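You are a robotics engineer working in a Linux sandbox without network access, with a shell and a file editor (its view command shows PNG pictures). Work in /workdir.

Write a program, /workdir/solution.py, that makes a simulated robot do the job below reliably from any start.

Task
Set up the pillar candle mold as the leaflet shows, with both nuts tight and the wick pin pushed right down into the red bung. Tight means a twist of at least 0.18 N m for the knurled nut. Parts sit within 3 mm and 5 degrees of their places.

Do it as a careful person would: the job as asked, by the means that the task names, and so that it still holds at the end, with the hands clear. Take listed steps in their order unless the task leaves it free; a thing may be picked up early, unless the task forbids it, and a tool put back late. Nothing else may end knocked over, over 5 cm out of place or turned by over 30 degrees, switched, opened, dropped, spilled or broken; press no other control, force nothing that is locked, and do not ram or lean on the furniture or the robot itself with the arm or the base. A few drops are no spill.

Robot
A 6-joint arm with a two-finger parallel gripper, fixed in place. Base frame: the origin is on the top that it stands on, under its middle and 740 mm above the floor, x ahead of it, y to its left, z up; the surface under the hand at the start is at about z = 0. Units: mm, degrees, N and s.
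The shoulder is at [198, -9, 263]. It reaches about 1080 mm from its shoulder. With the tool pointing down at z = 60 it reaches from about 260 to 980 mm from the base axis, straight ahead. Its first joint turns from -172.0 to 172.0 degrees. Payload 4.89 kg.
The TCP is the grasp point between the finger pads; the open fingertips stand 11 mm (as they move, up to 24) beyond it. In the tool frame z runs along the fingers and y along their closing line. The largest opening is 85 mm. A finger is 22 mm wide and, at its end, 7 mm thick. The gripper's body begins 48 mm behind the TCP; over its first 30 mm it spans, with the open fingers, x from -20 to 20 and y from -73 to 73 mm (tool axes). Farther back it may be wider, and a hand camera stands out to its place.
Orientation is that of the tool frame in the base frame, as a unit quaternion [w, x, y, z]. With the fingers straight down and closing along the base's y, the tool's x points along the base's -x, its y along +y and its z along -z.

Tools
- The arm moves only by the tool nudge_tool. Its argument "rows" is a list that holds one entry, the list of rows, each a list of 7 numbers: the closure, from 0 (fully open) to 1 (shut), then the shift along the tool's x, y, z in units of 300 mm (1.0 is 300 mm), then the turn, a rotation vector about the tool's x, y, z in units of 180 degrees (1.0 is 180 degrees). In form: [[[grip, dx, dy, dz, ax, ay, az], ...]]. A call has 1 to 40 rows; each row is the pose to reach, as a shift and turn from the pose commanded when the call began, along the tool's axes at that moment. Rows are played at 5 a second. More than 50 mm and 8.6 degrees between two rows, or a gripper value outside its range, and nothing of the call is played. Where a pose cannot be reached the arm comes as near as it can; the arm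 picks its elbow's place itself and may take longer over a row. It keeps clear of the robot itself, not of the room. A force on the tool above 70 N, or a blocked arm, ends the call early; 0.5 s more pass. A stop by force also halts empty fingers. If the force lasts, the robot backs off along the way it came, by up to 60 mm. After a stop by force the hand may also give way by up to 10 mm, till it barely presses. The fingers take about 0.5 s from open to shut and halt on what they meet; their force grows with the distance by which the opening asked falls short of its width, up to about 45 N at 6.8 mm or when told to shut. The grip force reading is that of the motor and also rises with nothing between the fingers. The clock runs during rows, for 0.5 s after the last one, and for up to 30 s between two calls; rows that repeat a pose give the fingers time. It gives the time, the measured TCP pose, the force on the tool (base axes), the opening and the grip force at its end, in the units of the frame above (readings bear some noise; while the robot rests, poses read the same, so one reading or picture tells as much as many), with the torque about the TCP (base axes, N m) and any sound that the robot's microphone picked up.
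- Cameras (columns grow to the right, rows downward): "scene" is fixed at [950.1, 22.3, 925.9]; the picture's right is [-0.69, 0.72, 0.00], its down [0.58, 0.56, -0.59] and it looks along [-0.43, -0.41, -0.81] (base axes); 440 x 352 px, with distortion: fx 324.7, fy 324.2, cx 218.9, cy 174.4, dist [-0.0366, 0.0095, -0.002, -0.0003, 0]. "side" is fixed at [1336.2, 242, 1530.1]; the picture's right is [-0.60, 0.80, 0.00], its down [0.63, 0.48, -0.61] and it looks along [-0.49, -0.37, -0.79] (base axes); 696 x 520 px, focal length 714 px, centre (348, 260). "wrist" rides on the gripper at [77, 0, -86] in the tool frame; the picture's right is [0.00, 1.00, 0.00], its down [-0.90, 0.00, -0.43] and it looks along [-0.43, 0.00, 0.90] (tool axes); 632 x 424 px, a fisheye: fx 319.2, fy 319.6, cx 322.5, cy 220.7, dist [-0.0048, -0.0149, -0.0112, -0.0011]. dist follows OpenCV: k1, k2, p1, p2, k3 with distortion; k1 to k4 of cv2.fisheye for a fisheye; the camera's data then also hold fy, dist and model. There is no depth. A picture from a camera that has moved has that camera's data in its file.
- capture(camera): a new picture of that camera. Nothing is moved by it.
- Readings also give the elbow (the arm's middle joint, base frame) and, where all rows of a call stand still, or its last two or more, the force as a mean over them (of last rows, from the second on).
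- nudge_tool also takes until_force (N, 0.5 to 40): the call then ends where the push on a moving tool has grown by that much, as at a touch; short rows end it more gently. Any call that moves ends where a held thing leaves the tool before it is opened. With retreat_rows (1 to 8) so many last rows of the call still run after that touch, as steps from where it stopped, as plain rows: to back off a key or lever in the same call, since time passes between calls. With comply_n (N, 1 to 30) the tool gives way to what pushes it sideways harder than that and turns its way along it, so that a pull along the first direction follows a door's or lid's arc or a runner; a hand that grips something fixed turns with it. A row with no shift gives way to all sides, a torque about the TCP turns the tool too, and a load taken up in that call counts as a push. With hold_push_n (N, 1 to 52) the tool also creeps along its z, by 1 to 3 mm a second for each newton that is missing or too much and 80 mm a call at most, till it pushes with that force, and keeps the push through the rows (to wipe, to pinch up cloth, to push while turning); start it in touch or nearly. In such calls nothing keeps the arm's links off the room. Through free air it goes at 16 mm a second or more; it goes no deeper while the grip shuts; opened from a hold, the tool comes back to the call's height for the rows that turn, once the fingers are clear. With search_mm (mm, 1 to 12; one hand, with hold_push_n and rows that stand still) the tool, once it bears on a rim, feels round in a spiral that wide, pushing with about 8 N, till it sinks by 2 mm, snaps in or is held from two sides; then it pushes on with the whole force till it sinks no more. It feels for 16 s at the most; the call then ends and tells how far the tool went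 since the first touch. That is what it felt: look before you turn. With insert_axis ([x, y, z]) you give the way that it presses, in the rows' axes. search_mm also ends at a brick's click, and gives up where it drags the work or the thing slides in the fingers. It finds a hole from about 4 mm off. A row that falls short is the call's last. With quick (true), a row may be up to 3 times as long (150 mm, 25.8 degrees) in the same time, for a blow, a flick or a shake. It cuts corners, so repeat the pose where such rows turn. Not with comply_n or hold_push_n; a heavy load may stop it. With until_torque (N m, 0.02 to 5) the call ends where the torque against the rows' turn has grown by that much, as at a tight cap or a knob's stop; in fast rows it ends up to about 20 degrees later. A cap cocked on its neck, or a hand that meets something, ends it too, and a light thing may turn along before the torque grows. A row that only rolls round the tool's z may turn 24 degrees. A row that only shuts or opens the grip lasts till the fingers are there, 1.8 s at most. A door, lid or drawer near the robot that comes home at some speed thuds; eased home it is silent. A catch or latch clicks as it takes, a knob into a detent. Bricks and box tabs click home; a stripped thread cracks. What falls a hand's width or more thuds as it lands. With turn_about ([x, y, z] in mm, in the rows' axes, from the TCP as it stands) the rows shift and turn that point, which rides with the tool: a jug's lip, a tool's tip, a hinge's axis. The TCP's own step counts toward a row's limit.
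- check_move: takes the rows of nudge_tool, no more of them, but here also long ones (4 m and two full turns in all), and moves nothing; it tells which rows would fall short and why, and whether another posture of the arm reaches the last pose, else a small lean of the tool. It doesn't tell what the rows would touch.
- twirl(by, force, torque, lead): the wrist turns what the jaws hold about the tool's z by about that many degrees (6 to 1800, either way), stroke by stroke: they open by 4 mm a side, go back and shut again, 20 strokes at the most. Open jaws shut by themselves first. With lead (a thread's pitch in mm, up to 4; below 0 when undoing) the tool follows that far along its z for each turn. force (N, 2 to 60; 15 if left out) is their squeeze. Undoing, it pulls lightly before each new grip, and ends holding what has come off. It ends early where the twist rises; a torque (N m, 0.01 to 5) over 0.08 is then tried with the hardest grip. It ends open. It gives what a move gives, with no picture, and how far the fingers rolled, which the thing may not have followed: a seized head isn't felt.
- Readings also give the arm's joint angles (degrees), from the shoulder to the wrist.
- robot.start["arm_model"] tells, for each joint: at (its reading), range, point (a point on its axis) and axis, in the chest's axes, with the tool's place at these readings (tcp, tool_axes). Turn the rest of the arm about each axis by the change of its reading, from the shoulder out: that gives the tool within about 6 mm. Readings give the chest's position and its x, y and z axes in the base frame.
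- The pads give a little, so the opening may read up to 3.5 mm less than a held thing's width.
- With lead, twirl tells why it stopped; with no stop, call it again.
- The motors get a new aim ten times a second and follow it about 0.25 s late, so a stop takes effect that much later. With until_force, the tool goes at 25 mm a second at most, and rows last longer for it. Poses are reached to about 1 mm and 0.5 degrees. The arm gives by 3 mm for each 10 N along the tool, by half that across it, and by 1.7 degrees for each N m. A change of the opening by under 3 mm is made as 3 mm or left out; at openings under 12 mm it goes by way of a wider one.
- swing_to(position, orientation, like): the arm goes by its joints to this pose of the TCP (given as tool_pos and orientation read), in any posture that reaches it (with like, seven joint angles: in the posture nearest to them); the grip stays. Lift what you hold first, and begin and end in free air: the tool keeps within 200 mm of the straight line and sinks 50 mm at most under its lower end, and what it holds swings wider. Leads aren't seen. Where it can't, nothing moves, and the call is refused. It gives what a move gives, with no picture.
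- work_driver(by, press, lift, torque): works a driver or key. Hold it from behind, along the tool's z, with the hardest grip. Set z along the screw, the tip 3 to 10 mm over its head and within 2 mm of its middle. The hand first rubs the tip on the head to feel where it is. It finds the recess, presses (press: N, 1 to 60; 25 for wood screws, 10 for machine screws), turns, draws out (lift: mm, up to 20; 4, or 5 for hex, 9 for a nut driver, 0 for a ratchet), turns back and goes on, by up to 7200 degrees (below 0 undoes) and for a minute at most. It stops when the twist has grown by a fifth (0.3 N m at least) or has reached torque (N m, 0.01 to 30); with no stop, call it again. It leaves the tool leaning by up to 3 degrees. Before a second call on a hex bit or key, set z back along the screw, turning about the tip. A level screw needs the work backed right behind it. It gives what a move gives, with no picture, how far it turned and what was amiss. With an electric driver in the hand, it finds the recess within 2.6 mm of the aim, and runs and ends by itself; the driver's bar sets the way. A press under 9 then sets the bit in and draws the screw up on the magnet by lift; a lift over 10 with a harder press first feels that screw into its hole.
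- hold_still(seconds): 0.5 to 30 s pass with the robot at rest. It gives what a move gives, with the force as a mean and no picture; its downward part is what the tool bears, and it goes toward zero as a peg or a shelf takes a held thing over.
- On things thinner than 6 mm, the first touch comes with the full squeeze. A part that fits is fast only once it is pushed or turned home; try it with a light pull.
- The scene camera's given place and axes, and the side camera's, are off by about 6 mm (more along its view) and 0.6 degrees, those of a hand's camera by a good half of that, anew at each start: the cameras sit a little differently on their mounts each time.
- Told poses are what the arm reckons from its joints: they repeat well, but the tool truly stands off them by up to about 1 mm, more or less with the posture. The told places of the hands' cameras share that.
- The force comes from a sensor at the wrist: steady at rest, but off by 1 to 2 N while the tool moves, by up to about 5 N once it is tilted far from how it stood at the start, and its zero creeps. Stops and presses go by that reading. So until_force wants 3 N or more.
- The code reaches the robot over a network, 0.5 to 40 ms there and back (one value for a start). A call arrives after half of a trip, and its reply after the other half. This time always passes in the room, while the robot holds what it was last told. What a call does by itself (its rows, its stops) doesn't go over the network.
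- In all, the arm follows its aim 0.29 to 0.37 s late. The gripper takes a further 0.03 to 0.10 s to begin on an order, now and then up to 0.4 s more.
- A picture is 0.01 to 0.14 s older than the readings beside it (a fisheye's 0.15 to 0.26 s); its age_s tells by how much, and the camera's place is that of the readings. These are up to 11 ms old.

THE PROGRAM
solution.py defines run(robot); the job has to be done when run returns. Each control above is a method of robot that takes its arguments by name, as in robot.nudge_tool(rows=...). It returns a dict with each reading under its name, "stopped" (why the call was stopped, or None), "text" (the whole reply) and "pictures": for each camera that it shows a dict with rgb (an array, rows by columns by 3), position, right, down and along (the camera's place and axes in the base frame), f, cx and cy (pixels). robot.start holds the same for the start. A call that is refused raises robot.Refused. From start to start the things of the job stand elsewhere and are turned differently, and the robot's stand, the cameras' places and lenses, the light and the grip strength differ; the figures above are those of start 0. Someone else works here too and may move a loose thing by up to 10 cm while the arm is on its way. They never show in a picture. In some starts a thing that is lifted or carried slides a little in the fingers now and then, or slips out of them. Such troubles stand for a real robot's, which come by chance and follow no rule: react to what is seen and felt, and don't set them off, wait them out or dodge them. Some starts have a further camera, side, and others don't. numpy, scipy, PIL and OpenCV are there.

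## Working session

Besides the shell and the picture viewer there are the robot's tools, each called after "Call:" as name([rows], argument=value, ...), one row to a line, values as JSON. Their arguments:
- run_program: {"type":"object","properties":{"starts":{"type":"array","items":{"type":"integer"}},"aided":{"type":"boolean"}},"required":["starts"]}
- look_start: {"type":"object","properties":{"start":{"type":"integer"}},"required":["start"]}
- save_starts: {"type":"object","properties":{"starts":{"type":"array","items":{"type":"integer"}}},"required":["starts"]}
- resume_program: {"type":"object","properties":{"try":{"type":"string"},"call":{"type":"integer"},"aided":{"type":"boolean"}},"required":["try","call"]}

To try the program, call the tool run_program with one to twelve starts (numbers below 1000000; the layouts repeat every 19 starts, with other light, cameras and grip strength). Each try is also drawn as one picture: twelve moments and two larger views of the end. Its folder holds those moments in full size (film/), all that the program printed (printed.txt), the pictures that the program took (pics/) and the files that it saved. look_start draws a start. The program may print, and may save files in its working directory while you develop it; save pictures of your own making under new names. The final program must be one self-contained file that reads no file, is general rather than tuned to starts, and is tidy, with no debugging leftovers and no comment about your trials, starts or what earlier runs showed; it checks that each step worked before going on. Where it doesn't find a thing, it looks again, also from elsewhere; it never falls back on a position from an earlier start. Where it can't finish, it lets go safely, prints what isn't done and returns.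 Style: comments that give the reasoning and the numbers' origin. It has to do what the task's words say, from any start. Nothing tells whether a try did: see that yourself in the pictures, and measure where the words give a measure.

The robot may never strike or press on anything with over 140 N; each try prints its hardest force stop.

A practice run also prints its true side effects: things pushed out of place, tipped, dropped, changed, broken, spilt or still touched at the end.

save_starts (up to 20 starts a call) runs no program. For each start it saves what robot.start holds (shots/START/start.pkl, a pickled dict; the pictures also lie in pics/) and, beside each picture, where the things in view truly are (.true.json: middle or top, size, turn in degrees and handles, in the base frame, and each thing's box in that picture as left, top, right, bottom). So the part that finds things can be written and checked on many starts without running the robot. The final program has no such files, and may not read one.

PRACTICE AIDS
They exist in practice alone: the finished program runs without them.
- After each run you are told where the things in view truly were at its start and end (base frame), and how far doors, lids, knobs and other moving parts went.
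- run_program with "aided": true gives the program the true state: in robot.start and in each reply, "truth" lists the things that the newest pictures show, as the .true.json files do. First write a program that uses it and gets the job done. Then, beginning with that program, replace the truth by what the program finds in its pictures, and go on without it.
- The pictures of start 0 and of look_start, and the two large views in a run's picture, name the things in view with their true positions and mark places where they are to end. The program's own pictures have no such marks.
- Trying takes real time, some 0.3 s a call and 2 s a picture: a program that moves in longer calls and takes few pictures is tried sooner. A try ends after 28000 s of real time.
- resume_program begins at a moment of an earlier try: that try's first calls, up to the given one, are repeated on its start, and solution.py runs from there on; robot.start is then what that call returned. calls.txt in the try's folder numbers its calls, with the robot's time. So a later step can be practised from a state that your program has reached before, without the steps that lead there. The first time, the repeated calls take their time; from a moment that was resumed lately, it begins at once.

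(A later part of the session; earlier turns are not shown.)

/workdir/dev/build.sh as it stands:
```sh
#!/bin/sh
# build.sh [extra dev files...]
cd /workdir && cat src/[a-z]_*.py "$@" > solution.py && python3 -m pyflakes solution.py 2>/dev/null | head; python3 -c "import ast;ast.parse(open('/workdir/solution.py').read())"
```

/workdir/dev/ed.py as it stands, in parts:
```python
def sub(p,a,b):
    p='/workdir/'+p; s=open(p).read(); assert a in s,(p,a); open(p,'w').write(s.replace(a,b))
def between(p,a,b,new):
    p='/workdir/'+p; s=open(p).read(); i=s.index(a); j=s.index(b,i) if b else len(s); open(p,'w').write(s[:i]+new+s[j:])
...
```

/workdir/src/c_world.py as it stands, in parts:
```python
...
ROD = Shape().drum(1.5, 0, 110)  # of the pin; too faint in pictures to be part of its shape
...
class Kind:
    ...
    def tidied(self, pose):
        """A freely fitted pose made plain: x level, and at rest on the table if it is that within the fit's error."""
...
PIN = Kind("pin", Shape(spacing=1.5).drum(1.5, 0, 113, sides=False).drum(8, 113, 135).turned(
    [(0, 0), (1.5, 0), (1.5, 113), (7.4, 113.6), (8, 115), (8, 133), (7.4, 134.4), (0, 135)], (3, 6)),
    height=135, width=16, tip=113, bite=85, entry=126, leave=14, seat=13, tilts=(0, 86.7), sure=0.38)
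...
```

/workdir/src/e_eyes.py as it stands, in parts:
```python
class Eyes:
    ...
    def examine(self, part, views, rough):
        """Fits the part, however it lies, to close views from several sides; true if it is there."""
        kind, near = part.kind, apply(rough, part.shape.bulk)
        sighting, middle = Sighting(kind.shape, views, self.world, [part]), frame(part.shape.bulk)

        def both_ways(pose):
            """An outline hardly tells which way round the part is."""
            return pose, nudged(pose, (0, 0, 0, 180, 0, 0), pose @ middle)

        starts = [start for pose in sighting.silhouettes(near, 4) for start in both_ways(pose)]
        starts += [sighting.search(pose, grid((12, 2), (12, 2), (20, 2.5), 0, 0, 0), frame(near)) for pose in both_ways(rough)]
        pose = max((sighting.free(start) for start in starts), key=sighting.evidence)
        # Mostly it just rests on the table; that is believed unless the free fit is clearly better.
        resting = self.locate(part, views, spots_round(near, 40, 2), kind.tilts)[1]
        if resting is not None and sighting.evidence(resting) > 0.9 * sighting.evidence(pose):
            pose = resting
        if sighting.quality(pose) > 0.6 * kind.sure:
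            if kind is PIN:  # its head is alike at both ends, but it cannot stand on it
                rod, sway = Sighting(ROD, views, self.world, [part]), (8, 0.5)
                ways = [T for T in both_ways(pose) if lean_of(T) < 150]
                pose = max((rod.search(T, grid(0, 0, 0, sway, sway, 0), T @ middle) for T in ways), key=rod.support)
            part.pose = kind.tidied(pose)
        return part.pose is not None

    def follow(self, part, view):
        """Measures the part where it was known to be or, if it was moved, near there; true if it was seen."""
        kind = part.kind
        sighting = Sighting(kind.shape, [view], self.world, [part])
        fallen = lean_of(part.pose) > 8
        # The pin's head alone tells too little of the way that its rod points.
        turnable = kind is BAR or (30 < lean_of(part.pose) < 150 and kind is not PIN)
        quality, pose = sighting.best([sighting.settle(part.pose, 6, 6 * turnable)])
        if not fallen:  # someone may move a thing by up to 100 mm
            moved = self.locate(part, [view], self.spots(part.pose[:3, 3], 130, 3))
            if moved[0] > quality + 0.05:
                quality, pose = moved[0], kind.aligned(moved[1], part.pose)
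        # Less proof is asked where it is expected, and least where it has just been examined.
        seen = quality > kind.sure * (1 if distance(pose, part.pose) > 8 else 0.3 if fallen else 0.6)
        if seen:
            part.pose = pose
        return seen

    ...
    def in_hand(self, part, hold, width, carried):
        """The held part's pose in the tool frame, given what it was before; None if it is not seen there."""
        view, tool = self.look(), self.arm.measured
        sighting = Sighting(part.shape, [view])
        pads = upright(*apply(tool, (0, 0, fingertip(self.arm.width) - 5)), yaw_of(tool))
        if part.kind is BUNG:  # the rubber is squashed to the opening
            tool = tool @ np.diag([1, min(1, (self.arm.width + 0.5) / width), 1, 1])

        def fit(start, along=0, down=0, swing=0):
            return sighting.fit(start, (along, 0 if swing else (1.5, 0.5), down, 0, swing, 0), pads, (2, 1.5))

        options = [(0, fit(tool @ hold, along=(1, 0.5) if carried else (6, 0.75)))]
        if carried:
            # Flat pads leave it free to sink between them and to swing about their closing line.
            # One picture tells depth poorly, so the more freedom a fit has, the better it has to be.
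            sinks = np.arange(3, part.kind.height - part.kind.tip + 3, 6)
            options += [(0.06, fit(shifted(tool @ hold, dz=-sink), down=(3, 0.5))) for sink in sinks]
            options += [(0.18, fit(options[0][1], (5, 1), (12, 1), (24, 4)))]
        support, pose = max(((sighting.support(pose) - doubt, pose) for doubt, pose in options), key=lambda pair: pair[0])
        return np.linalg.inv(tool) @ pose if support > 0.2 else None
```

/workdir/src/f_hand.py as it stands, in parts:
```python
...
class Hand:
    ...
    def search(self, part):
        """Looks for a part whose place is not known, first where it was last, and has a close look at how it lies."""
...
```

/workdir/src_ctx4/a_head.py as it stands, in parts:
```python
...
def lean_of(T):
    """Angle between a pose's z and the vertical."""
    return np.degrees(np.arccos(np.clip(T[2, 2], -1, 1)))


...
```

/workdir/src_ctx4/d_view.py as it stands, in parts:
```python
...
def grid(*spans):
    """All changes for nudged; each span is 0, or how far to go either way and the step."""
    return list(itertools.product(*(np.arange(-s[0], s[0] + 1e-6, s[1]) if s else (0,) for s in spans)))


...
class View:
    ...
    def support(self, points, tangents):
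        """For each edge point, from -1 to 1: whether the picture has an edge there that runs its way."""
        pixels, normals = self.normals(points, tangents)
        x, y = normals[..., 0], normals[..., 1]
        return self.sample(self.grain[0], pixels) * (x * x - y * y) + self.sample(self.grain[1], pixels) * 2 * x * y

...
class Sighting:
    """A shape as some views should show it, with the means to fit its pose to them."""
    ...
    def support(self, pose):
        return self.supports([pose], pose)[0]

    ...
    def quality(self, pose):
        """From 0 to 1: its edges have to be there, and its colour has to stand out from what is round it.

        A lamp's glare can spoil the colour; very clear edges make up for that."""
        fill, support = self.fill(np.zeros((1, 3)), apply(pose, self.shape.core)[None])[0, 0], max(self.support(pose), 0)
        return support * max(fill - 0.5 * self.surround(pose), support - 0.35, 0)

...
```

```bash
cd /workdir; cat src/f_hand.py
```

```text
# ---------------------------------------------------------------- the hand

CEILING = 420.0  # the TCP's height from which even the pin clears the leaflet


@dataclass
class Grasp:
    """A way to hold a part."""
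    tool: np.ndarray  # the tool's pose in the part's frame
    width: float      # of the part between the pads
    opening: float    # of the fingers on their way down to it
    cost: float


class Slipped(Trouble):
    """The part is not where it was meant to be; it has to be found and taken anew."""


class Blocked(Slipped):
    """The arm did not get through; a new look and a new plan may find another way."""


def fitting_grasps(kind):
    """Holds that keep the fingers above what the part goes into. The tool leans where reach or room is short."""
    offsets = (0, -15, 15, -30, 30) if kind is BAR else (0,)
    for pitch, offset, spare in itertools.product((0, -8, 8, -16, 16, -25, 25), offsets, (14, 8)):
        # A leaning pad's lower corner dips by 11 mm * sin(pitch).
        tips = (offset, 0, kind.tip + 11 * abs(np.sin(np.radians(pitch))))
        tool = hanging(tips, 0, pitch) @ frame((0, 0, -fingertip(kind.width)))
        yield Grasp(tool, kind.width, kind.width + spare, abs(pitch) / 2 + abs(offset) / 5 + (14 - spare) / 2)


def turning_grasps(kind):
    """Holds across the part's widest band from all round the closing line, for a part that has fallen over."""
    hull = kind.shape.hull
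    bands = [(np.ptp(hull[:, 1]), hull[hull[:, 1] == hull[:, 1].max(), 2].mean(), 0)]
    if kind is PIN:  # where its head lies against something, it can still be moved by the rod
        bands += [(3, waist, 20) for waist in (85, 65, 45)]
    # Where the band lies close over the table, only a corner of the pads gets to it.
    depths = ((14, 0), (7, 0), (3, 0), (2, -6), (2, 6))
    for (width, waist, cost), pitch, (reach, aside) in itertools.product(bands, range(-175, 180, 10), depths):
        tool = hanging((0, 0, waist), 0, pitch) @ frame((aside, 0, reach - fingertip(width)))
        if kind.shape.gap(apply(tool, hand_hull(width + 8))).min() > 2:
            yield Grasp(tool, width, width + 12, cost + (14 - reach) / 4 + abs(aside) / 2)


def plumb(T):
    """T with the fingers straight down."""
    return hanging(T[:3, 3], yaw_of(T))


class Hand:
    """Gets about the table without touching anything, and takes, carries and sets down parts."""

    def __init__(self, robot):
        self.arm = Arm(robot)
        self.world = World()
        self.eyes = Eyes(robot, self.arm, self.world)
        self.kinematics = self.arm.kinematics
        self.held = None   # the part between the fingers
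        self.hold = None   # its pose in the tool frame
        self.grasp = None

    # -------- moving about

    def clearance(self, poses, ignore=(), table=False):
        """The least distance from the hand, with what it holds, to any other thing, for each pose."""
        opening, ignore = self.grasp.width if self.held else round(self.arm.opening), (self.held, *ignore)
        points = np.array([apply(T, hand_hull(opening)) for T in poses])
        if self.held:  # it may sink in the fingers on the way
            load = np.array([apply(T @ self.hold, self.held.shape.hull) for T in poses])
            sink = 0.6 * (self.held.kind.height - self.held.kind.tip)
            points = np.concatenate([points, load, load - sink * UP], axis=1)
        gaps = np.minimum(self.world.gap(points, ignore), points[..., 2] if table else np.inf)
        return np.minimum(gaps.min(axis=1), self.world.spike_gap(poses, opening, ignore))

    def within_reach(self, T):
        """T, or the nearest pose toward the middle of the arm's range that it reaches."""
        outward = T[:2, 3] - self.kinematics.foot
        step = 10 * outward / np.linalg.norm(outward) * (-1 if np.linalg.norm(outward) > 550 else 1)
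        return next((shifted(T, *(k * step)) for k in range(40) if self.kinematics.reaches(shifted(T, *(k * step)))), T)

    def route(self, corners, step):
        poses = [corners[0]]
        for corner in corners[1:]:
            if not np.allclose(corner, poses[-1], atol=0.02):
                poses += self.arm.path(corner, step, poses[-1])
        return poses

    def way_out(self, T):
        """T and, if the hand leans far, the corners over it at which there is room to set it straight."""
        for z in np.arange(T[2, 3], CEILING, 15) if lean_of(T) < 150 else ():
            corners = [at_height(T, z), plumb(at_height(T, z))]
            if self.clearance(self.route(corners, 12), table=True).min() >= 20:
                return [T, *corners]
        return [T]

    def travel(self, goal, rest=2):
        """Goes up, across and down to goal, no higher than it takes to clear everything by 20 mm."""
        arm = self.arm
        arm.settle()
        near = distance(arm.pose, goal) < 25 and np.linalg.norm(rotvec(inverse(arm.pose) @ goal)) < 10
        out, back = ([T] if near else self.way_out(T) for T in (arm.pose, goal))
        low = max(out[-1][2, 3], back[-1][2, 3])
        for z in np.arange(low, max(low + 1, CEILING), 15):
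            corners = [at_height(out[-1], z), at_height(back[-1], z)]
            gaps = self.clearance(self.route(corners, 12), table=True)
            if gaps.min() >= (min(20, gaps[0] - 1, gaps[-1] - 1) if near else 20):
                break
        poses = self.route([*out, *map(self.within_reach, corners), *back[::-1]], 40)[1:]
        stopped = self.play(poses + [goal] * max(rest, not poses))
        if stopped or np.linalg.norm(arm.pose[:3, 3] - goal[:3, 3]) > 3:
            raise Blocked(f"the arm did not get to {np.round(goal[:3, 3])}")

    def play(self, poses):
        stopped = self.arm.play(poses)
        if stopped and self.held:
            raise Slipped(f"the {self.held.kind.name} was lost or caught on the way")
        return stopped

    def rise(self, by):
        self.play(self.arm.path(shifted(self.arm.pose, dz=by)))
        self.arm.settle()

    def ease(self):
        """Takes the load off after a push."""
        self.arm.move(at_height(self.arm.pose, self.arm.measured[2, 3]))

    def view_from(self, point, z, spin=0.0, pitch=8.0):
        """A picture from z over point, or as near as is safe; spin is the hand's turn from facing the base."""
        outward = point[:2] - self.kinematics.foot
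        # Within 330 mm of the first joint's axis, a raised hand may meet the shoulder.
        spot = self.kinematics.foot + outward * max(1, 330 / np.linalg.norm(outward))
        for lift in range(0, 260, 20):
            goal = self.within_reach(hanging((*spot, z + lift), self.kinematics.bearing(frame(spot)) + 180 + spin, pitch))
            if self.clearance([goal])[0] > 15:
                break
        self.travel(goal)
        return self.eyes.look()

    def straight_over(self, part, point):
        """The tool's pose at point, fingers down, turned just enough to have room beside the part."""
        spins = sorted(range(-180, 180, 15), key=abs)
        tools = [hanging(point, yaw_of(self.arm.pose) + spin) for spin in spins]
        room = np.minimum(self.clearance(tools, [part]), 9)
        for k in np.argsort(-room.round(), kind="stable"):
            if self.kinematics.reaches(tools[k]):
                return tools[k]
        raise Trouble(f"the {part.kind.name} is out of reach")

    # -------- looking

    def survey(self):
        """Finds the leaflet and the plate, learns where the camera truly sits, then finds the parts."""
        world, eyes = self.world, self.eyes
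        views = []
        for point in [eyes.middle, *eyes.spots(eyes.middle, 290, 200, 200)]:
            # 340 mm is well above the leaflet, wherever it stands.
            views.append(self.view_from(point, 340))
            eyes.learn_table(views)
            if world.leaflet.pose is None:
                eyes.find_leaflet(views[-2:])
            eyes.find_plate(views[-1])
            if world.leaflet.pose is not None and world.plate.pose is not None:
                break
        else:
            raise Trouble("the base plate and the leaflet were not both found")
        # The plate is the same at both ends; its y is taken to point toward the leaflet.
        if apply(inverse(world.plate.pose), world.leaflet.pose[:3, 3])[1] < 0:
            world.plate.pose = world.plate.pose @ turn("z", 180)
        views = [self.view_from(point, 330) for point in self.lookouts()[:2]]
        eyes.learn_table(views)
        eyes.find_leaflet(views)
        # Turning the hand over the plate sets the camera's error apart from the plate's.
        views += [self.view_from(world.plate.pose[:3, 3], 190, spin, 0) for spin in (-140, -50, 40, 130)]
        if not eyes.calibrate(views):
            raise Trouble("the pictures of the base plate do not agree")
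        # The plainest parts first: once known, they cannot be mistaken for the others.
        order = sorted(world.parts, key=lambda part: -part.kind.sure)
        for part in order:
            if eyes.find(part, views) and part.kind is PIN:
                eyes.find_holder(views, part)
        for part in order:
            if part.pose is None:
                self.search(part)

    def lookouts(self):
        """Places from which the table round the plate can be seen, the best first."""
        places = [(-200, -30), (200, -30), (0, -200), (0, 0), (-400, 0), (400, 0), (-300, -250), (300, -250), (0, 100)]
        return [apply(self.world.plate.pose, (*place, 0)) for place in places]

    def search(self, part):
        """Looks for a part whose place is not known, first where it was last, and has a close look at how it lies."""
        last, part.pose = part.pose, None
        spots = self.eyes.hideouts()
        for point in ([] if last is None else [last[:3, 3]]) + self.lookouts():
            with contextlib.suppress(Blocked):
                views = [self.view_from(point, 260, spin) for spin in (-70, 70)]
                # Only what lies round the lookout is seen well enough from both sides.
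                nearby = spots[np.linalg.norm(spots[:, :2] - point[:2], axis=1) < 330]
                quality, rough = self.eyes.locate(part, views, nearby, part.kind.tilts)
                if quality > part.kind.sure / 4:  # one that leans on something fits no resting pose well
                    near = apply(rough, part.shape.bulk)
                    spots = spots[np.linalg.norm(spots - rough[:3, 3], axis=1) > 25]
                    views = [self.view_from(near, near[2] + 100, spin, 0) for spin in (110, 0, -110)]
                    if self.eyes.examine(part, views, rough):
                        return
        raise Trouble(f"the {part.kind.name} was not found")

    # -------- planning

    def rate(self, part, grasp, poses, opening):
        """The poses of the part that leave room for the hand, with their costs, the cheapest first."""
        # The fingers have to close on the level, and to point below it.
        poses = [pose for pose in poses if abs(pose[2] @ grasp.tool[:, 1]) < 0.1 and pose[2] @ grasp.tool[:, 2] < -0.08]
        if not poses:
            return []
        tools = [pose @ grasp.tool for pose in poses]
        hull = hand_hull(opening)
        points = np.array([apply(tool, hull) for tool in tools])
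        gaps = self.world.gap(points, [part])
        # The fingertips come close to what the part rests on; that is meant.
        tips = hull[:, 2] > fingertip(opening) - 12
        gaps = np.where(tips & (gaps > 0), np.maximum(gaps, 12 * (points[..., 2] > PLATE_TOP)), gaps).min(axis=1)
        gaps = np.minimum(gaps, self.world.spike_gap(tools, opening, [part]))
        lowest = (points[..., 2] - 5 * ~tips).min(axis=1)
        rated = []
        for pose, tool, gap, low in zip(poses, tools, gaps, lowest):
            if gap > 1.5 and low > 0.8:
                top = apply(pose, (0, 0, part.kind.height))
                sight = top + np.linspace(0.1, 1, 16)[:, None] * (apply(tool, self.eyes.lens) + 45 * UP - top)
                # The camera toward the base leaves the last joint free to turn both ways.
                spin = abs(wrap(yaw_of(tool) - self.kinematics.bearing(tool) - 180))
                cost = 100 / min(gap, 25) + 2 * (self.world.gap(sight, [part]).min() < 8) + spin / 90
                rated.append((cost + ((180 - lean_of(tool)) / 30) ** 2, pose))
        return sorted(rated, key=lambda pair: pair[0])

    def plan(self, part, grasps, goals):
        """The roomiest grasp that the arm reaches both where the part is and at one of the goals.

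        Returns it with the pose of the part, among those that look alike, and the goal; or None."""
        least, best = np.inf, None
        for grasp in sorted(grasps, key=lambda grasp: grasp.cost):
            cost, ends = grasp.cost, []
            for poses, opening in ((part.kind.alike(part.pose), grasp.opening), (goals, grasp.width + 8)):
                # Either end costs 4 even with all the room it wants.
                rated = self.rate(part, grasp, poses, opening) if cost + 8 - 4 * len(ends) < least else []
                more, pose = next((pair for pair in rated if self.reachable(pair[1] @ grasp.tool)), (np.inf, None))
                cost, ends = cost + more, ends + [pose]
            if cost < least:
                least, best = cost, (grasp, *ends)
        return best

    def reachable(self, T):
        """Whether the arm gets to T from above with its links, 50 mm thick round their middle, clear of everything."""
        for pose in (T, shifted(T, dz=100)):
            if not self.kinematics.reaches(pose):
                return False
            links = self.kinematics.forearm(pose)
            hand = hand_hull(MAX_OPENING)
            hand = apply(pose, hand[hand[:, 2] > -140])  # without the wrist
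            folded = np.linalg.norm(hand[:, None] - links[0], axis=-1).min() < 90  # against the forearm
            if folded or min(self.world.gap(links).min(), links[..., 2].min()) < 70:
                return False
        above = shifted(T, dz=100)
        across = [self.within_reach(plumb(pose)) for pose in (self.arm.pose, above)]
        return self.arm.admits(self.route([self.arm.pose, *across, above, T], 40))

    def free_places(self, part, tilt=0, height=0):
        """Poses for the part on the nearest bare spots of the table, turned every way."""
        spots = self.eyes.spots(self.world.plate.pose[:3, 3], 300, 60, 80)
        out = np.linalg.norm(spots[:, :2] - self.kinematics.foot, axis=1)
        # The arm is at ease some 550 mm out, and a leaning hand wants 100 mm of room all round.
        crowding = np.maximum(100 - self.world.gap(spots + 10 * UP, [part]), 0)
        cost = np.linalg.norm(spots - part.pose[:3, 3], axis=1) + 2 * np.maximum(abs(out - 550) - 120, 0) + 20 * crowding
        poses = [upright(*spot[:2], height, yaw) @ part.kind.rest(tilt) @ turn("z", spin)
                 for spot in spots[np.argsort(cost)[:3]] for yaw in range(0, 360, 30) for spin in (90, 270)]
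        return [pose for pose in poses if self.world.gap(apply(pose, part.shape.hull), [part]).min() > 25]

    # -------- taking, carrying and setting down

    def fetch(self, part, grasp, planned):
        """Takes the part and lifts it; false if it was not taken, so that the grasp has to be planned anew."""
        arm, eyes = self.arm, self.eyes
        part.pose, arm.opening = planned, grasp.opening
        # A look from high up guards the way down, a look from close by aims the hand.
        top = apply(planned, part.shape.hull)[:, 2].max()
        close = top + 22 - apply(planned @ grasp.tool, hand_hull(grasp.opening))[:, 2].min()
        for rise in (110, close):
            self.travel(self.within_reach(shifted(part.pose @ grasp.tool, dz=rise)))
            view = eyes.look()
            if not eyes.follow(part, view):
                raise Slipped(f"the {part.kind.name} is not where it was")
            eyes.watch(view, part)
            pick = part.pose @ grasp.tool
            if distance(part.pose, planned) > 8 or self.clearance([pick], [part])[0] < 1:
                return False
        arm.move(at_height(pick, arm.pose[2, 3]))
        # The fingertips may just touch what the part lies on.
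        if not arm.feel(pick[2, 3], 5, 5) or arm.measured[2, 3] < pick[2, 3] + 2:
            arm.grip(grasp.width - part.kind.bite)
            self.held, self.grasp, self.hold = part, grasp, inverse(arm.pose) @ part.pose
            if self.check_hold(carried=False):
                self.rise(45)
                return True
            self.held = None
            arm.grip(grasp.opening)
        self.rise(pick[2, 3] + close - arm.pose[2, 3])
        raise Slipped(f"the {part.kind.name} could not be taken")

    @property
    def gripping(self):
        """The pads give up to 3.5 mm, the bung's rubber some more."""
        width = self.grasp.width
        return max(width - (8.5 if self.held.kind is BUNG else 5), 1) < self.arm.width < width + 2

    def check_hold(self, carried=True):
        """Measures how the part sits in the fingers; false if it is not there.

        Just after taking it, the opening is proof enough, as a leaning hand may hide it."""
        if not self.gripping:
            return False
        hold = self.eyes.in_hand(self.held, self.hold, self.grasp.width, carried)
        self.hold = self.hold if hold is None else hold
        return hold is not None or not carried

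    def carry(self, pose):
        """Brings the held part to pose, allowing for how it sits in the fingers when it gets there."""
        self.travel(pose @ inverse(self.hold))
        if not self.check_hold():
            raise Slipped(f"the {self.held.kind.name} slipped")
        self.play(self.arm.path(pose @ inverse(self.hold)) + [pose @ inverse(self.hold)])

    @property
    def foot(self):
        """Height of the held part's foot."""
        return (self.arm.measured @ self.hold)[2, 3]

    def lower(self, z, force=4.0, step=2.0):
        """Lowers the held part's foot to z; true when it met something first."""
        return self.arm.feel(z - (self.arm.pose @ self.hold)[2, 3] + self.arm.pose[2, 3], force, step)

    def release(self):
        """Lets go, and rises till the hand is over the part."""
        arm, part = self.arm, self.held
        part.pose, self.held = arm.measured @ self.hold, None
        arm.grip(self.grasp.width + 8)
        self.rise(max(apply(part.pose, part.shape.hull)[:, 2].max() + 15 - apply(arm.pose, hand_hull(arm.opening))[:, 2].min(), 5))

    def set_down(self, pose):
        """Sets the held part down at about that pose, by feel."""
        tool = pose @ inverse(self.hold)
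        self.travel(shifted(tool, dz=70), 0)
        self.arm.feel(tool[2, 3] - 3, 3.5, 4)
        self.release()

    def let_go(self):
        """Empties the hand: a part that is still in it is set down on a free spot."""
        part = self.held
        part.pose = self.arm.measured @ self.hold
        if self.gripping:
            places = [pose for pose in self.free_places(part) if self.reachable(pose @ inverse(self.hold))]
            with contextlib.suppress(Slipped):
                for _, pose in self.rate(part, self.grasp, places, self.grasp.width + 8)[:1]:
                    self.set_down(pose)
        if self.held:
            self.release()

    def withdraw(self):
        """Ends with an empty hand, clear of the work."""
        if self.held:
            self.let_go()
        self.rise(60)

    def set_upright(self, part):
        """Stands a fallen part on a free spot, or turns it as far that way as one hold can, or just moves it there."""
        grasps = list(turning_grasps(part.kind))
        better = [(tilt, height) for tilt, height in part.kind.rightings if tilt < max(lean_of(part.pose) - 30, 1)]
        for tilt, height in [*better, (part.kind.tilt_of(part.pose), 2)]:
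            plan = self.plan(part, grasps, self.free_places(part, tilt, height))
            if plan:
                grasp, planned, goal = plan
                if self.fetch(part, grasp, planned):
                    self.set_down(goal)
                    self.search(part)
                return
        self.rake(part)
        self.search(part)

    def rake(self, part):
        """Draws a part that can't be taken into the open, with the shut fingertips on it. A bar on its side falls flat."""
        arm, body = self.arm, apply(part.pose, part.shape.core)
        arm.opening, options = 0, []
        x, y, z = body.mean(axis=0)
        top = apply(part.pose, part.shape.hull)[:, 2].max() + fingertip(0)
        for yaw, back in itertools.product(yaw_of(part.pose) + np.arange(90, 450, 180 if part.kind is BAR else 30), (0, 180)):
            way, tool = apply(turn("z", yaw), (40, 0, 0)), hanging((x, y, top), yaw + back)
            room = min(self.clearance([tool, shifted(tool, *way)], [part]))
            if room > 1.5 and self.reachable(tool):
                options.append((min(self.world.gap(body + way, [part]).min(), 40) + min(room, 15), way, tool))
        if not options:
            raise Trouble(f"there is no room to take the {part.kind.name}")
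        _, way, tool = max(options, key=lambda option: option[0])
        self.travel(shifted(tool, dz=20))
        if arm.feel(z + fingertip(0), 3, 1):
            arm.play(arm.path(shifted(arm.pose, *way), 6), until_force=20)
        self.rise(30)

    def press(self, part, seat, opening, force):
        """Presses on the part with the fingertips; returns by how much it then stands higher than at seat."""
        arm = self.arm
        arm.opening = opening
        tool = self.straight_over(part, apply(seat, (0, 0, part.kind.height + fingertip(opening))))
        seated = tool[2, 3]
        self.travel(shifted(tool, dz=max(part.pose[2, 3] - seat[2, 3], 0) + 12), 3)
        if arm.feel(seated - 4, 4, 3) and force:
            arm.bear_down(force, seated - 5)
            self.ease()
            self.rise(7)
            arm.feel(seated - 4, 4, 2)
        over = arm.measured[2, 3] - seated
        self.rise(20)
        return over
```

```bash
cd /workdir; cat src/g_steps.py; cat dev/spy.py dev/sab.py dev/summ.py
```

```text
# ---------------------------------------------------------------- the job

FIRM = 51.0     # N; push fits take up to 45 N, and the arm stops itself at 70 N
TWIST = 0.3     # N m; well over the 0.18 N m that count as tight
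STARTED = 132   # height of a nut's foot when its thread meets the stud's


class Job:
    """The leaflet's steps."""

    def __init__(self, robot):
        self.hand = Hand(robot)
        self.arm, self.world = self.hand.arm, self.hand.world

    def run(self):
        hand = self.hand
        hand.survey()
        bung, tube, collar, bar, first, second, pin = self.world.parts
        self.fit(bung, lambda: self.insert(8, 3), lambda seat: hand.press(bung, seat, 0, FIRM))
        self.fit(tube, lambda: self.insert(12, 4), lambda seat: self.push_tube(tube, seat))
        self.fit(collar, lambda: self.insert(6, 3), lambda seat: hand.press(collar, seat, 46, 12))
        self.fit(bar, lambda: self.insert(6, 4), lambda seat: hand.press(bar, seat, 0, 8))
        self.start_nut(first, -STUD_SPAN)
        # Tightening one nut alone would tip the bar, so the first stops 0.6 of its 6 turns short.
        self.screw(first, 1950)
        self.start_nut(second, STUD_SPAN)
        # Each nut's pull eases the other's, so both are gone over twice.
        for nut in (second, first, second, first):
            self.tighten(nut)
        self.fit(pin, self.insert_pin, lambda seat: self.push_pin(pin, seat))

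    def fit(self, part, insert, push, along=0.0, z=None):
        """Takes the part to its place on the plate and seats it there, starting over when it gets away.

        insert puts the held part in; push drives it home and tells by how much it still stands high."""
        hand, kind = self.hand, part.kind
        seat = self.world.on_plate(along, z or kind.seat)
        for _ in range(12):
            try:
                entered = distance(part.pose, seat) < 3 and part.pose[2, 3] < kind.entry - 3 and lean_of(part.pose) < 5
                if not entered:
                    if not self.bring(part, seat):
                        continue
                    insert()
                    hand.release()
                over = push(seat)
                if abs(over) > 2:
                    raise Slipped(f"the {kind.name} stands {over:.0f} mm off its seat")
                part.pose, part.fitted = seat, True
                return
            except Slipped:
                if hand.held:
                    hand.let_go()
                hand.search(part)
        raise Trouble(f"the {kind.name} could not be fitted")

    def bring(self, part, seat):
        """Carries the part to just over its place; false if it had to be stood up or found anew first."""
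        hand, kind = self.hand, part.kind
        fallen = lean_of(part.pose) > 8
        goals = (BAR if kind is BAR else NUT).alike(at_height(seat, kind.leave), 15)
        # The pin cannot stand on the table, so it goes in with whatever hold it was picked up by.
        grasps = fitting_grasps(kind) if not fallen else turning_grasps(kind) if kind is PIN else []
        plan = hand.plan(part, grasps, goals)
        if plan is None:
            hand.set_upright(part)
            return False
        grasp, planned, goal = plan
        if not hand.fetch(part, grasp, planned):
            return False
        for z in sorted({max(kind.entry, STUD_TOP) + 15, kind.entry + 12}, reverse=True):
            hand.carry(at_height(goal, z))
        return True

    def insert(self, force, reach):
        """Lowers the held part in. One that stays on the rim is felt round by up to reach mm."""
        hand, kind = self.hand, self.hand.held.kind

        def on_rim():
            return hand.lower(kind.leave - 1, force) and hand.foot > kind.entry - 2.5

        if on_rim():
            self.arm.grope(reach)
            if on_rim():
                hand.rise(25)
                raise Slipped(f"the {kind.name} does not go in")

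    def insert_pin(self):
        """Feels for the bar's countersink, then pushes the pin through the bar and into the bung's funnel.

        Its head is known well, but not how far it has swung in the pads. So the hand is swung about the head
        between light pecks: 3 degrees move the tip by 6.5 mm, and the countersink is 8 mm wide and 3 mm deep."""
        hand, arm = self.hand, self.arm
        tool, aim, feet = arm.pose, arm.pose @ hand.hold, {}
        head = frame(apply(aim, PIN.shape.bulk), tool[:3, :3])

        def swing_to(degrees):
            hand.play(arm.path(nudged(tool, (0, 0, 0, 0, degrees, 0), head)))
            hand.hold = inverse(arm.pose) @ aim

        for swing in (0, 3, -3, 6, -6, 9, -9):
            swing_to(swing)
            if hand.lower(PIN.entry - 10, 5):
                feet[swing] = hand.foot
            hand.rise(tool[2, 3] - arm.pose[2, 3])
            if feet and max(feet.values()) - min(feet.values()) > 1.5:
                break
        else:
            raise Slipped("the pin does not find the hole in the bar")
        swing_to(min(feet, key=feet.get))
        # The hole grips it with some 15 N, under which the arm gives by up to 8 mm.
        if hand.lower(PIN.entry - 20, 26, 1.5) and hand.foot > PIN.entry - 10:
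            hand.rise(30)
            raise Slipped("the pin sticks in the bar")
        hand.lower(PIN.leave - 1, 12, 4)

    def push_pin(self, pin, seat):
        """The pin may have slid back between the pads as far as the palm, so it is felt for from 50 mm higher."""
        self.hand.rise(50)
        pin.pose = shifted(pin.pose, dz=50)
        return self.hand.press(pin, seat, 0, FIRM)

    def push_tube(self, tube, seat):
        """Fingertips curl off the thin rim under a firm push, and the pads slide at some 25 N.

        So the tube is taken deep: 50 mm over the fingertips, the fingers' links bear on its rim."""
        hand, arm = self.hand, self.arm
        arm.opening = TUBE.width + 8
        tool = hand.straight_over(tube, apply(seat, (0, 0, TUBE.height - 50 + fingertip(TUBE.width))))
        deep = shifted(tool, dz=tube.pose[2, 3] - TUBE.seat + 3)
        hand.travel(shifted(deep, dz=58), 0)
        arm.feel(deep[2, 3], 5, 5)
        arm.grip(0)
        arm.bear_down(FIRM, tool[2, 3] - 5)
        hand.ease()
        arm.grip(TUBE.width + 8)
        hand.rise(60)
        return hand.press(tube, seat, 42, 0)

    def start_nut(self, nut, along):
        self.fit(nut, lambda: self.insert(5, 4), lambda seat: self.hand.press(nut, seat, 0, 0), along, STARTED)

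    def screw(self, nut, degrees):
        """Turns the nut down by that much at most; true if it stopped for being tight."""
        hand, arm = self.hand, self.arm
        arm.opening = NUT.width + 10
        yaw = hand.kinematics.bearing(nut.pose) + 180
        tool = hanging(apply(nut.pose, (0, 0, NUT.tip + fingertip(NUT.width))), yaw)
        hand.travel(shifted(tool, dz=25), 0)
        arm.feel(tool[2, 3], 5, 5)
        done, stopped = 0, None
        while degrees - done > 30 and not stopped:
            rolled, stopped = arm.twirl(min(degrees - done, 1800), TWIST, 1.0)  # the pitch is 1 mm
            done += abs(rolled)
        nut.pose = at_height(nut.pose, max(NUT.seat, nut.pose[2, 3] - done / 360))
        hand.rise(30)
        return bool(stopped)

    def tighten(self, nut):
        """The twist has to rise with the nut down on the bar, and not before, as on a crossed thread."""
        if not self.screw(nut, 3600):
            raise Trouble("a nut does not get tight")
        nut.pose = at_height(nut.pose, NUT.seat)
        if self.hand.press(nut, nut.pose, 0, 0) > 2.5:
            raise Trouble("a nut is stuck above the bar")


def run(robot):
    job = Job(robot)
    try:
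        job.run()
    except (Trouble, robot.Refused) as trouble:
        missing = ", ".join(part.kind.name for part in job.world.parts if not part.fitted)
        print(f"Not done: {trouble}. Still to be fitted: {missing}.")
    with contextlib.suppress(Trouble, robot.Refused):
        job.hand.withdraw()


# ======== development only: logging and saved views
import pickle, time, traceback
NAMES={'silicone bung':BUNG,'clear mold tube':TUBE,'pouring collar':COLLAR,'clamp bar':BAR,'knurled nut':NUT,'wick pin':PIN}
SPY=dict(n=0,truth=[],tag='',hand=None,q=[])
np.set_printoptions(precision=1,suppress=True,linewidth=250)
def log(*a):
    h=SPY['hand']; t=h.arm.reading.get('t',0) if h else 0
    print(f'{t:4.0f}',*[f'{x:.2f}' if isinstance(x,(float,np.floating)) else x for x in a],file=open('log.txt','a'))
def terr(kind,pose,R=None):
    if pose is None: return ''
    c=apply(pose,(0,0,kind.height/2)); ts=[t for t in SPY['truth'] if NAMES.get(t['name']) is kind]
    if not ts: return ''
    t=min(ts,key=lambda t:np.linalg.norm(c-t['centre'])); e=c-t['centre']
    return f"err{e if R is None else R.T@e} tilt{t['tilt']}/{lean_of(pose):.0f}"
def spy(cls,name,after=None,before=None):
    f=getattr(cls,name)
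    def g(self,*a,**k):
        if before: before(self,*a,**k)
        try: r=f(self,*a,**k)
        except Trouble as e:
            if not getattr(e,'told',0): e.told=1; log('RAISE',name,type(e).__name__,e,(SPY['hand'].arm.reading.get('stopped') or ' '.join(l for l in SPY['hand'].arm.reading.get('text','').splitlines() if 'short' in l))[:170],SPY['hand'].arm.reading.get('heard'),SPY['hand'].arm.measured[:3,3])
            raise
        if after: after(self,r,*a,**k)
        return r
    setattr(cls,name,g)
def _look(self):
    o=self.robot.capture(camera='wrist'); SPY['truth']=o.get('truth',[]); h=SPY['hand']
    c=dict(o['pictures']['wrist']); c['png']=cv2.imencode('.png',c.pop('rgb'))[1]
    tag='/'.join(f.name for f in traceback.extract_stack()[:-1] if f.name not in('g','run','<module>','<listcomp>') and 'solution' in f.filename)
    pickle.dump(dict(tag=tag,pic=c,arm={k:v for k,v in self.arm.reading.items() if k not in('pictures','truth')},truth=SPY['truth'],mount=self.wrist.mount,table=self.wrist.table,outline=self.outline,
        poses=[t.pose for t in self.world.things],fitted=[t.fitted for t in self.world.things],held=h.held and self.world.parts.index(h.held),hold=h.hold,part=SPY.get('part')),open(f"v{SPY['n']:03d}.pkl",'wb')); SPY['n']+=1; SPY['q']=[]
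    return View(o['pictures']['wrist'],self.wrist,self.arm.width,self.arm.measured)
Eyes.look=_look
def qs():
    q,SPY['q']=SPY['q'],[]; return f"v{SPY['n']-1} q="+','.join(f'{x:.2f}' for x in q)
spy(Sighting,'best',lambda s,r,*a:SPY['q'].append(r[0]))
spy(Hand,'__init__',lambda s,r,*a:SPY.update(hand=s))
spy(Eyes,'find_leaflet',lambda s,r,*a:log('leaflet',qs()))
spy(Eyes,'find_plate',lambda s,r,*a:log('plate',qs()))
spy(Eyes,'calibrate',lambda s,r,v:log('calib',r,float(Sighting(PLATE,v).support(s.world.plate.pose)),s.wrist.mount[:3,3],rotvec(s.wrist.mount),s.world.plate.pose[:2,3],yaw_of(s.world.plate.pose)))
spy(Eyes,'find',lambda s,r,p,*a,**k:log('find',p.kind.name,r,qs(),p.pose is not None and (p.pose[:3,3],round(lean_of(p.pose)))))
spy(Eyes,'follow',lambda s,r,p,*a:log('follow',p.kind.name,r,qs(),'moved %.1f'%distance(p.pose,SPY['was']),terr(p.kind,p.pose)),lambda s,p,*a:SPY.update(was=p.pose,q=[]))
def _ih(s,r,p,hold,width,carried):
    T=s.arm.measured
    if r is None: return log('in_hand',p.kind.name,'NONE',qs())
    log('in_hand',p.kind.name,qs(),'w',s.arm.width,'d',r[:3,3]-hold[:3,3],rotvec(r@inverse(hold))[1].round(1),terr(p.kind,T@r,T[:3,:3]))
spy(Eyes,'in_hand',_ih)
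def _ex(s,r,p,views,rough):
    sg=Sighting(p.shape,views,s.world,[p])
    log('!examine',p.kind.name,r,qs(),'rough',apply(rough,p.shape.bulk),round(lean_of(rough)),*(('q',sg.quality(p.pose),sg.support(p.pose),terr(p.kind,p.pose)) if r else ()),'%.1fs'%(time.process_time()-SPY['t']))
spy(Eyes,'examine',_ex,lambda s,p,*a:SPY.update(t=time.process_time()))
spy(Hand,'search',None,lambda s,p:SPY.update(part=s.world.parts.index(p)))
spy(Hand,'rake',lambda s,r,p:log('!set_down rake'))
spy(Hand,'set_down',lambda s,r,pose:log('!set_down',pose[:3,3],round(lean_of(pose))))
spy(Hand,'plan',lambda s,r,p,*a:r and log('plan',p.kind.name,r and (round(float(r[0].cost),1),float(r[0].opening),'lean',round(180-lean_of(r[1]@r[0].tool)),round(180-lean_of(r[2]@r[0].tool))),'%.1fs'%(time.process_time()-SPY['t'])),lambda s,p,*a:SPY.update(t=time.process_time(),part=s.world.parts.index(p)))
spy(Hand,'lower',lambda s,r,*a:log('lower',s.held.kind.name,r,'foot',s.foot,s.arm.reading['stopped'][:80] if r and 'as was asked' not in s.arm.reading['stopped'] else ''))
spy(Arm,'bear_down',lambda s,r,f,low:log('bear',f,'from',SPY['z']-low-5,'to',s.measured[2,3]-low-5,s.force,(s.reading['stopped'] or '')[:70],s.reading.get('heard') or ''),lambda s,*a:SPY.update(z=s.measured[2,3]))
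spy(Arm,'grope',lambda s,r,*a:log('grope foot',SPY['hand'].foot,(s.reading['stopped'] or '')[:70]))
spy(Arm,'twirl',lambda s,r,*a:log('twirl',r[0],r[1],s.reading.get('heard') or ''))
def _press(s,r,p,goal,*a):
    s.eyes.look(); log('press',p.kind.name,'over',r,f"v{SPY['n']-1}",terr(p.kind,goal))
spy(Hand,'press',_press)
for _n in ('play','travel','fetch','carry','search','survey','set_upright','straight_over'): spy(Hand,_n)
spy(Arm,'admits',lambda s,r,p:r or log('!refused',p[-1][:3,3],round(180-lean_of(p[-1]))))
for _n in ('fit','tighten','insert_pin','insert'): spy(Job,_n)
spy(Job,'run',lambda s,r:log('DONE'))


# ======== development only: drops each part once on its way
SAB=dict(done=set(),armed=False,rng=None,k=None)
_travel=Hand.travel
def _sab_travel(self,goal,rest=2):
    part=self.held
    if part and id(part) not in SAB['done'] and part.kind.name in SAB_KINDS:
        SAB['done'].add(id(part)); SAB['armed']=True
    return _travel(self,goal,rest)
Hand.travel=_sab_travel
_init=Job.__init__
def _sab_init(self,robot):
    class R:
        def __getattr__(s,n): return getattr(robot,n)
        def nudge_tool(s,rows,**k):
            if not SAB['armed']: return robot.nudge_tool(rows=rows,**k)
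            SAB['armed']=False; r=rows[0]; at=int(SAB['rng'].uniform(.15,SAB_END)*len(r)); r=[list(x) for x in r[:at+3]]
            for x in r[at:]: x[0]=max(0,1-(SPY['hand'].grasp.width+14)/85)
            if SAB['rng'].uniform()<SAB_TILT:   # a tilt before it falls makes for more kinds of landing
                for i,x in enumerate(r[max(at-2,0):]): x[5]+=min(i+1,3)*3/180
            try: o=dict(robot.nudge_tool(rows=[r],**k))
            except robot.Refused: o=dict(robot.nudge_tool(rows=[[[y[0]]+x[1:] for x,y in zip(rows[0],r)]],**k))
            o['stopped']='sabotage'; return o
    SAB['rng']=np.random.default_rng(int(robot.start['pictures']['wrist']['rgb'].sum()))
    _init(self,R())
Job.__init__=_sab_init
SAB_KINDS=('pin',); SAB_END=.7; SAB_TILT=.7
import glob,re,sys,os
import numpy as np
def vec(s): return np.array([float(x) for x in s.split()])
for run in sorted(sum((glob.glob('runs/'+p) for p in sys.argv[1:]),[]),key=lambda f:(f.split('_')[0],int(f.split('start')[1]))):
    if not os.path.exists(run+'/log.txt'): continue
    L=open(run+'/log.txt').read().splitlines(); out=[]
    for l in L:
        w=l.split(); k=w[1] if len(w)>1 else ''; bad=False
        e=re.search(r'err\[(.*?)\] tilt(\d+)/(\d+)',l)
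        if k=='RAISE' or k=='grope' or (k.startswith('!') and k!='!refused'): bad=True
        if k in('leaflet','plate'): bad=float(l.split('q=')[1].split(',')[-1] or 0)<.35
        if k=='calib': bad=w[2]!='True' or float(w[3])<.68
        if k=='find': bad=w[3]!='True' or int(w[4][1:])>8 or float(re.search(r'q=([\d.,]+)',l).group(1).split(',')[-1])<{'tube':.3}.get(w[2],.42)
        if k=='follow': bad=(w[3]!='True') or float(re.search(r'moved ([\d.]+)',l).group(1))>4 or (e and np.abs(vec(e.group(1))).max()>2.5)
        if k=='in_hand':
            d=re.search(r'd \[(.*?)\] (\S+)',l); bad=not d or np.abs(vec(d.group(1))).max()>2 or abs(float(d.group(2)))>1 or (e and (np.abs(vec(e.group(1))).max()>2.6 or int(e.group(2))>3))
        if k=='press': bad=abs(float(w[4]))>1.2
        if k=='bear': bad='stopped' in l
        if k=='lower': bad='stopped' in l or (w[2]=='pin' and float(w[5])>21)
        if k=='plan': bad=w[3]=='None' or float(w[3][1:-1])>9
        if bad: out.append(re.sub(r'\s+',' ',l.replace('array','').replace('None','-'))[:135].strip())
    print(run[5:],'DONE' if L and 'DONE' in L[-1] else 'FAILED',L[-1].split()[0] if L else '')
    for o in out[:int(os.environ.get('N',7))]: print('    ',o)
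```

```bash
cd /workdir; cp -r src src_ctx5; cat dev/ed.py; cat tmp/t1.py; ls runs | tail -20; ls runs/031_start16 | head -20
```

```text
def sub(p,a,b):
    p='/workdir/'+p; s=open(p).read(); assert a in s,(p,a); open(p,'w').write(s.replace(a,b))
def between(p,a,b,new):
    p='/workdir/'+p; s=open(p).read(); i=s.index(a); j=s.index(b,i) if b else len(s); open(p,'w').write(s[:i]+new+s[j:])
C,V,E,J,A,S='src/c_world.py','src/d_view.py','src/e_eyes.py','src/f_hand.py','src/b_arm.py','dev/spy.py'
G='src/g_steps.py'
exec(open('tmp/ex.py').read())
for run,i in examines(['031*','030*']):
    vs=[vload(run,k) for k in range(i-4,i+1)]
    if vs[-1]['part']!=6 or (run=='030_start404' and i>80) or (run=='030_start400' and i>110): continue
    ws=[vv(v) for v in vs]; h=hand_for(vs[-1]); e=h.eyes; part=h.world.parts[6]
    l=[l for l in open(f'runs/{run}/log.txt') if '!examine' in l and f' v{i} ' in l][0]; near=np.array([float(x) for x in re.search(r'rough \[(.*?)\]',l)[1].split()])
    sp=e.hideouts(); sp=sp[np.linalg.norm(sp[:,:2]-near[:2],axis=1)<20]
    q,rough=e.locate(part,ws[:2],sp,part.kind.tilts)
    if rough is None: continue
    PIN.sure=0.001; part.pose=None; e.examine(part,ws[2:],rough); PIN.sure=.38
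    if part.pose is None: continue
    c=apply(part.pose,(0,0,67.5)); t=truth_of(vs,PIN,c); S=Sighting(PIN.shape,ws[2:],h.world,[part]); R=Sighting(ROD,ws[2:],h.world,[part])
    err=np.abs(c-t['centre']).max() if t else -1
    if S.quality(part.pose)<.3 or err>3: print(run,i,'q%.2f s%.2f rod%.2f'%(S.quality(part.pose),S.support(part.pose),R.support(part.pose)),'e%.1f'%err,round(lean_of(part.pose)),t and t['tilt'])
026_start410
026_start411
028_start404
029_start400
030_start13
030_start2
030_start3
030_start400
030_start404
030_start405
030_start7
030_start9
031_start13
031_start15
031_start16
031_start400
031_start404
031_start405
031_start7
031_start9
calls.txt
film
film.png
log.txt
pics
printed.txt
solution.py
v000.pkl
v001.pkl
v002.pkl
v003.pkl
v004.pkl
v005.pkl
v006.pkl
v007.pkl
v008.pkl
v009.pkl
v010.pkl
v011.pkl
v012.pkl
```

```bash
cd /workdir; cat > tmp/e1.py <<'EOF'
exec(open('dev/ed.py').read())
between(E,"        if sighting.quality(pose) > 0.6 * kind.sure:\n            if kind is PIN:","    def follow(",'''        there = sighting.quality(pose) > 0.6 * kind.sure
        if kind is PIN:  # its head is alike at both ends, so the rod has to tell; a clear rod is proof by itself
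            rod, sway = Sighting(ROD, views, self.world, [part]), (8, 0.5)
            ways = [T for T in both_ways(pose) if lean_of(T) < 150]
            pose = max((rod.search(T, grid(0, 0, 0, sway, sway, 0), T @ middle) for T in ways), key=rod.support)
            there = there or rod.support(pose) > 0.5
        if there:
            part.pose = kind.tidied(pose)
        return there

''')
sub(E,"""            options += [(0.18, fit(options[0][1], (5, 1), (12, 1), (24, 4)))]
""","""            if part.kind is not PIN:  # its head is too short to show a swing
                options += [(0.18, fit(options[0][1], (5, 1), (12, 1), (24, 4)))]
""")
EOF
python3 tmp/e1.py; sed -i "s/SAB_KINDS=('pin',)/SAB_KINDS=('bung','tube','collar','bar','nut')/" dev/sab.py; dev/build.sh dev/spy.py dev/sab.py; cat dev/sabsum.py; cat runs/031_start16/printed.txt | tail -5
```

```text
import glob,re,sys,os
for run in sorted(sum((glob.glob('runs/'+p) for p in sys.argv[1:]),[]),key=lambda f:(f.split('_')[0],int(f.split('start')[1]))):
    L=open(run+'/log.txt').read().splitlines(); out=[]
    for l in L:
        l=re.sub(r'\s+',' ',l).strip().replace('[ ','[').replace(' ]',']'); w=l.split()
        if w[1]=='!examine':
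            e=re.search(r'rough \[(.*?)\] (\d+)(?: q (\S+) (\S+))?(?: err\[(.*?)\] tilt(\d+)/(\d+))?',l)
            out.append(f"{w[2]}@{w[4]} "+(f"q{e[3]} t{e[6]}/{e[7]} e{max(abs(float(x)) for x in e[5].split()):.0f}" if e[5] else f"q{e[3]} r{e[2]}" if e[3] else f"NO[{e[1]}]")+(f" z{float(e[1].split()[2]):.0f}" if float(e[1].split()[2])>30 else ''))
        elif w[1]=='!set_down': out.append('>'+w[-1])
        elif w[1]=='RAISE': out.append('\n    *' if 'sabotage' in l else '{'+' '.join(w[4:14])+'}')
        elif w[1]=='grope': out.append('grope'+w[3])
    print(run[5:],'DONE' if 'DONE' in L[-1] else 'FAILED',L[-1].split()[0],' '.join(out)[:int(os.environ.get('N',1100))])
Not done: the pin was not found. Still to be fitted: pin.
```

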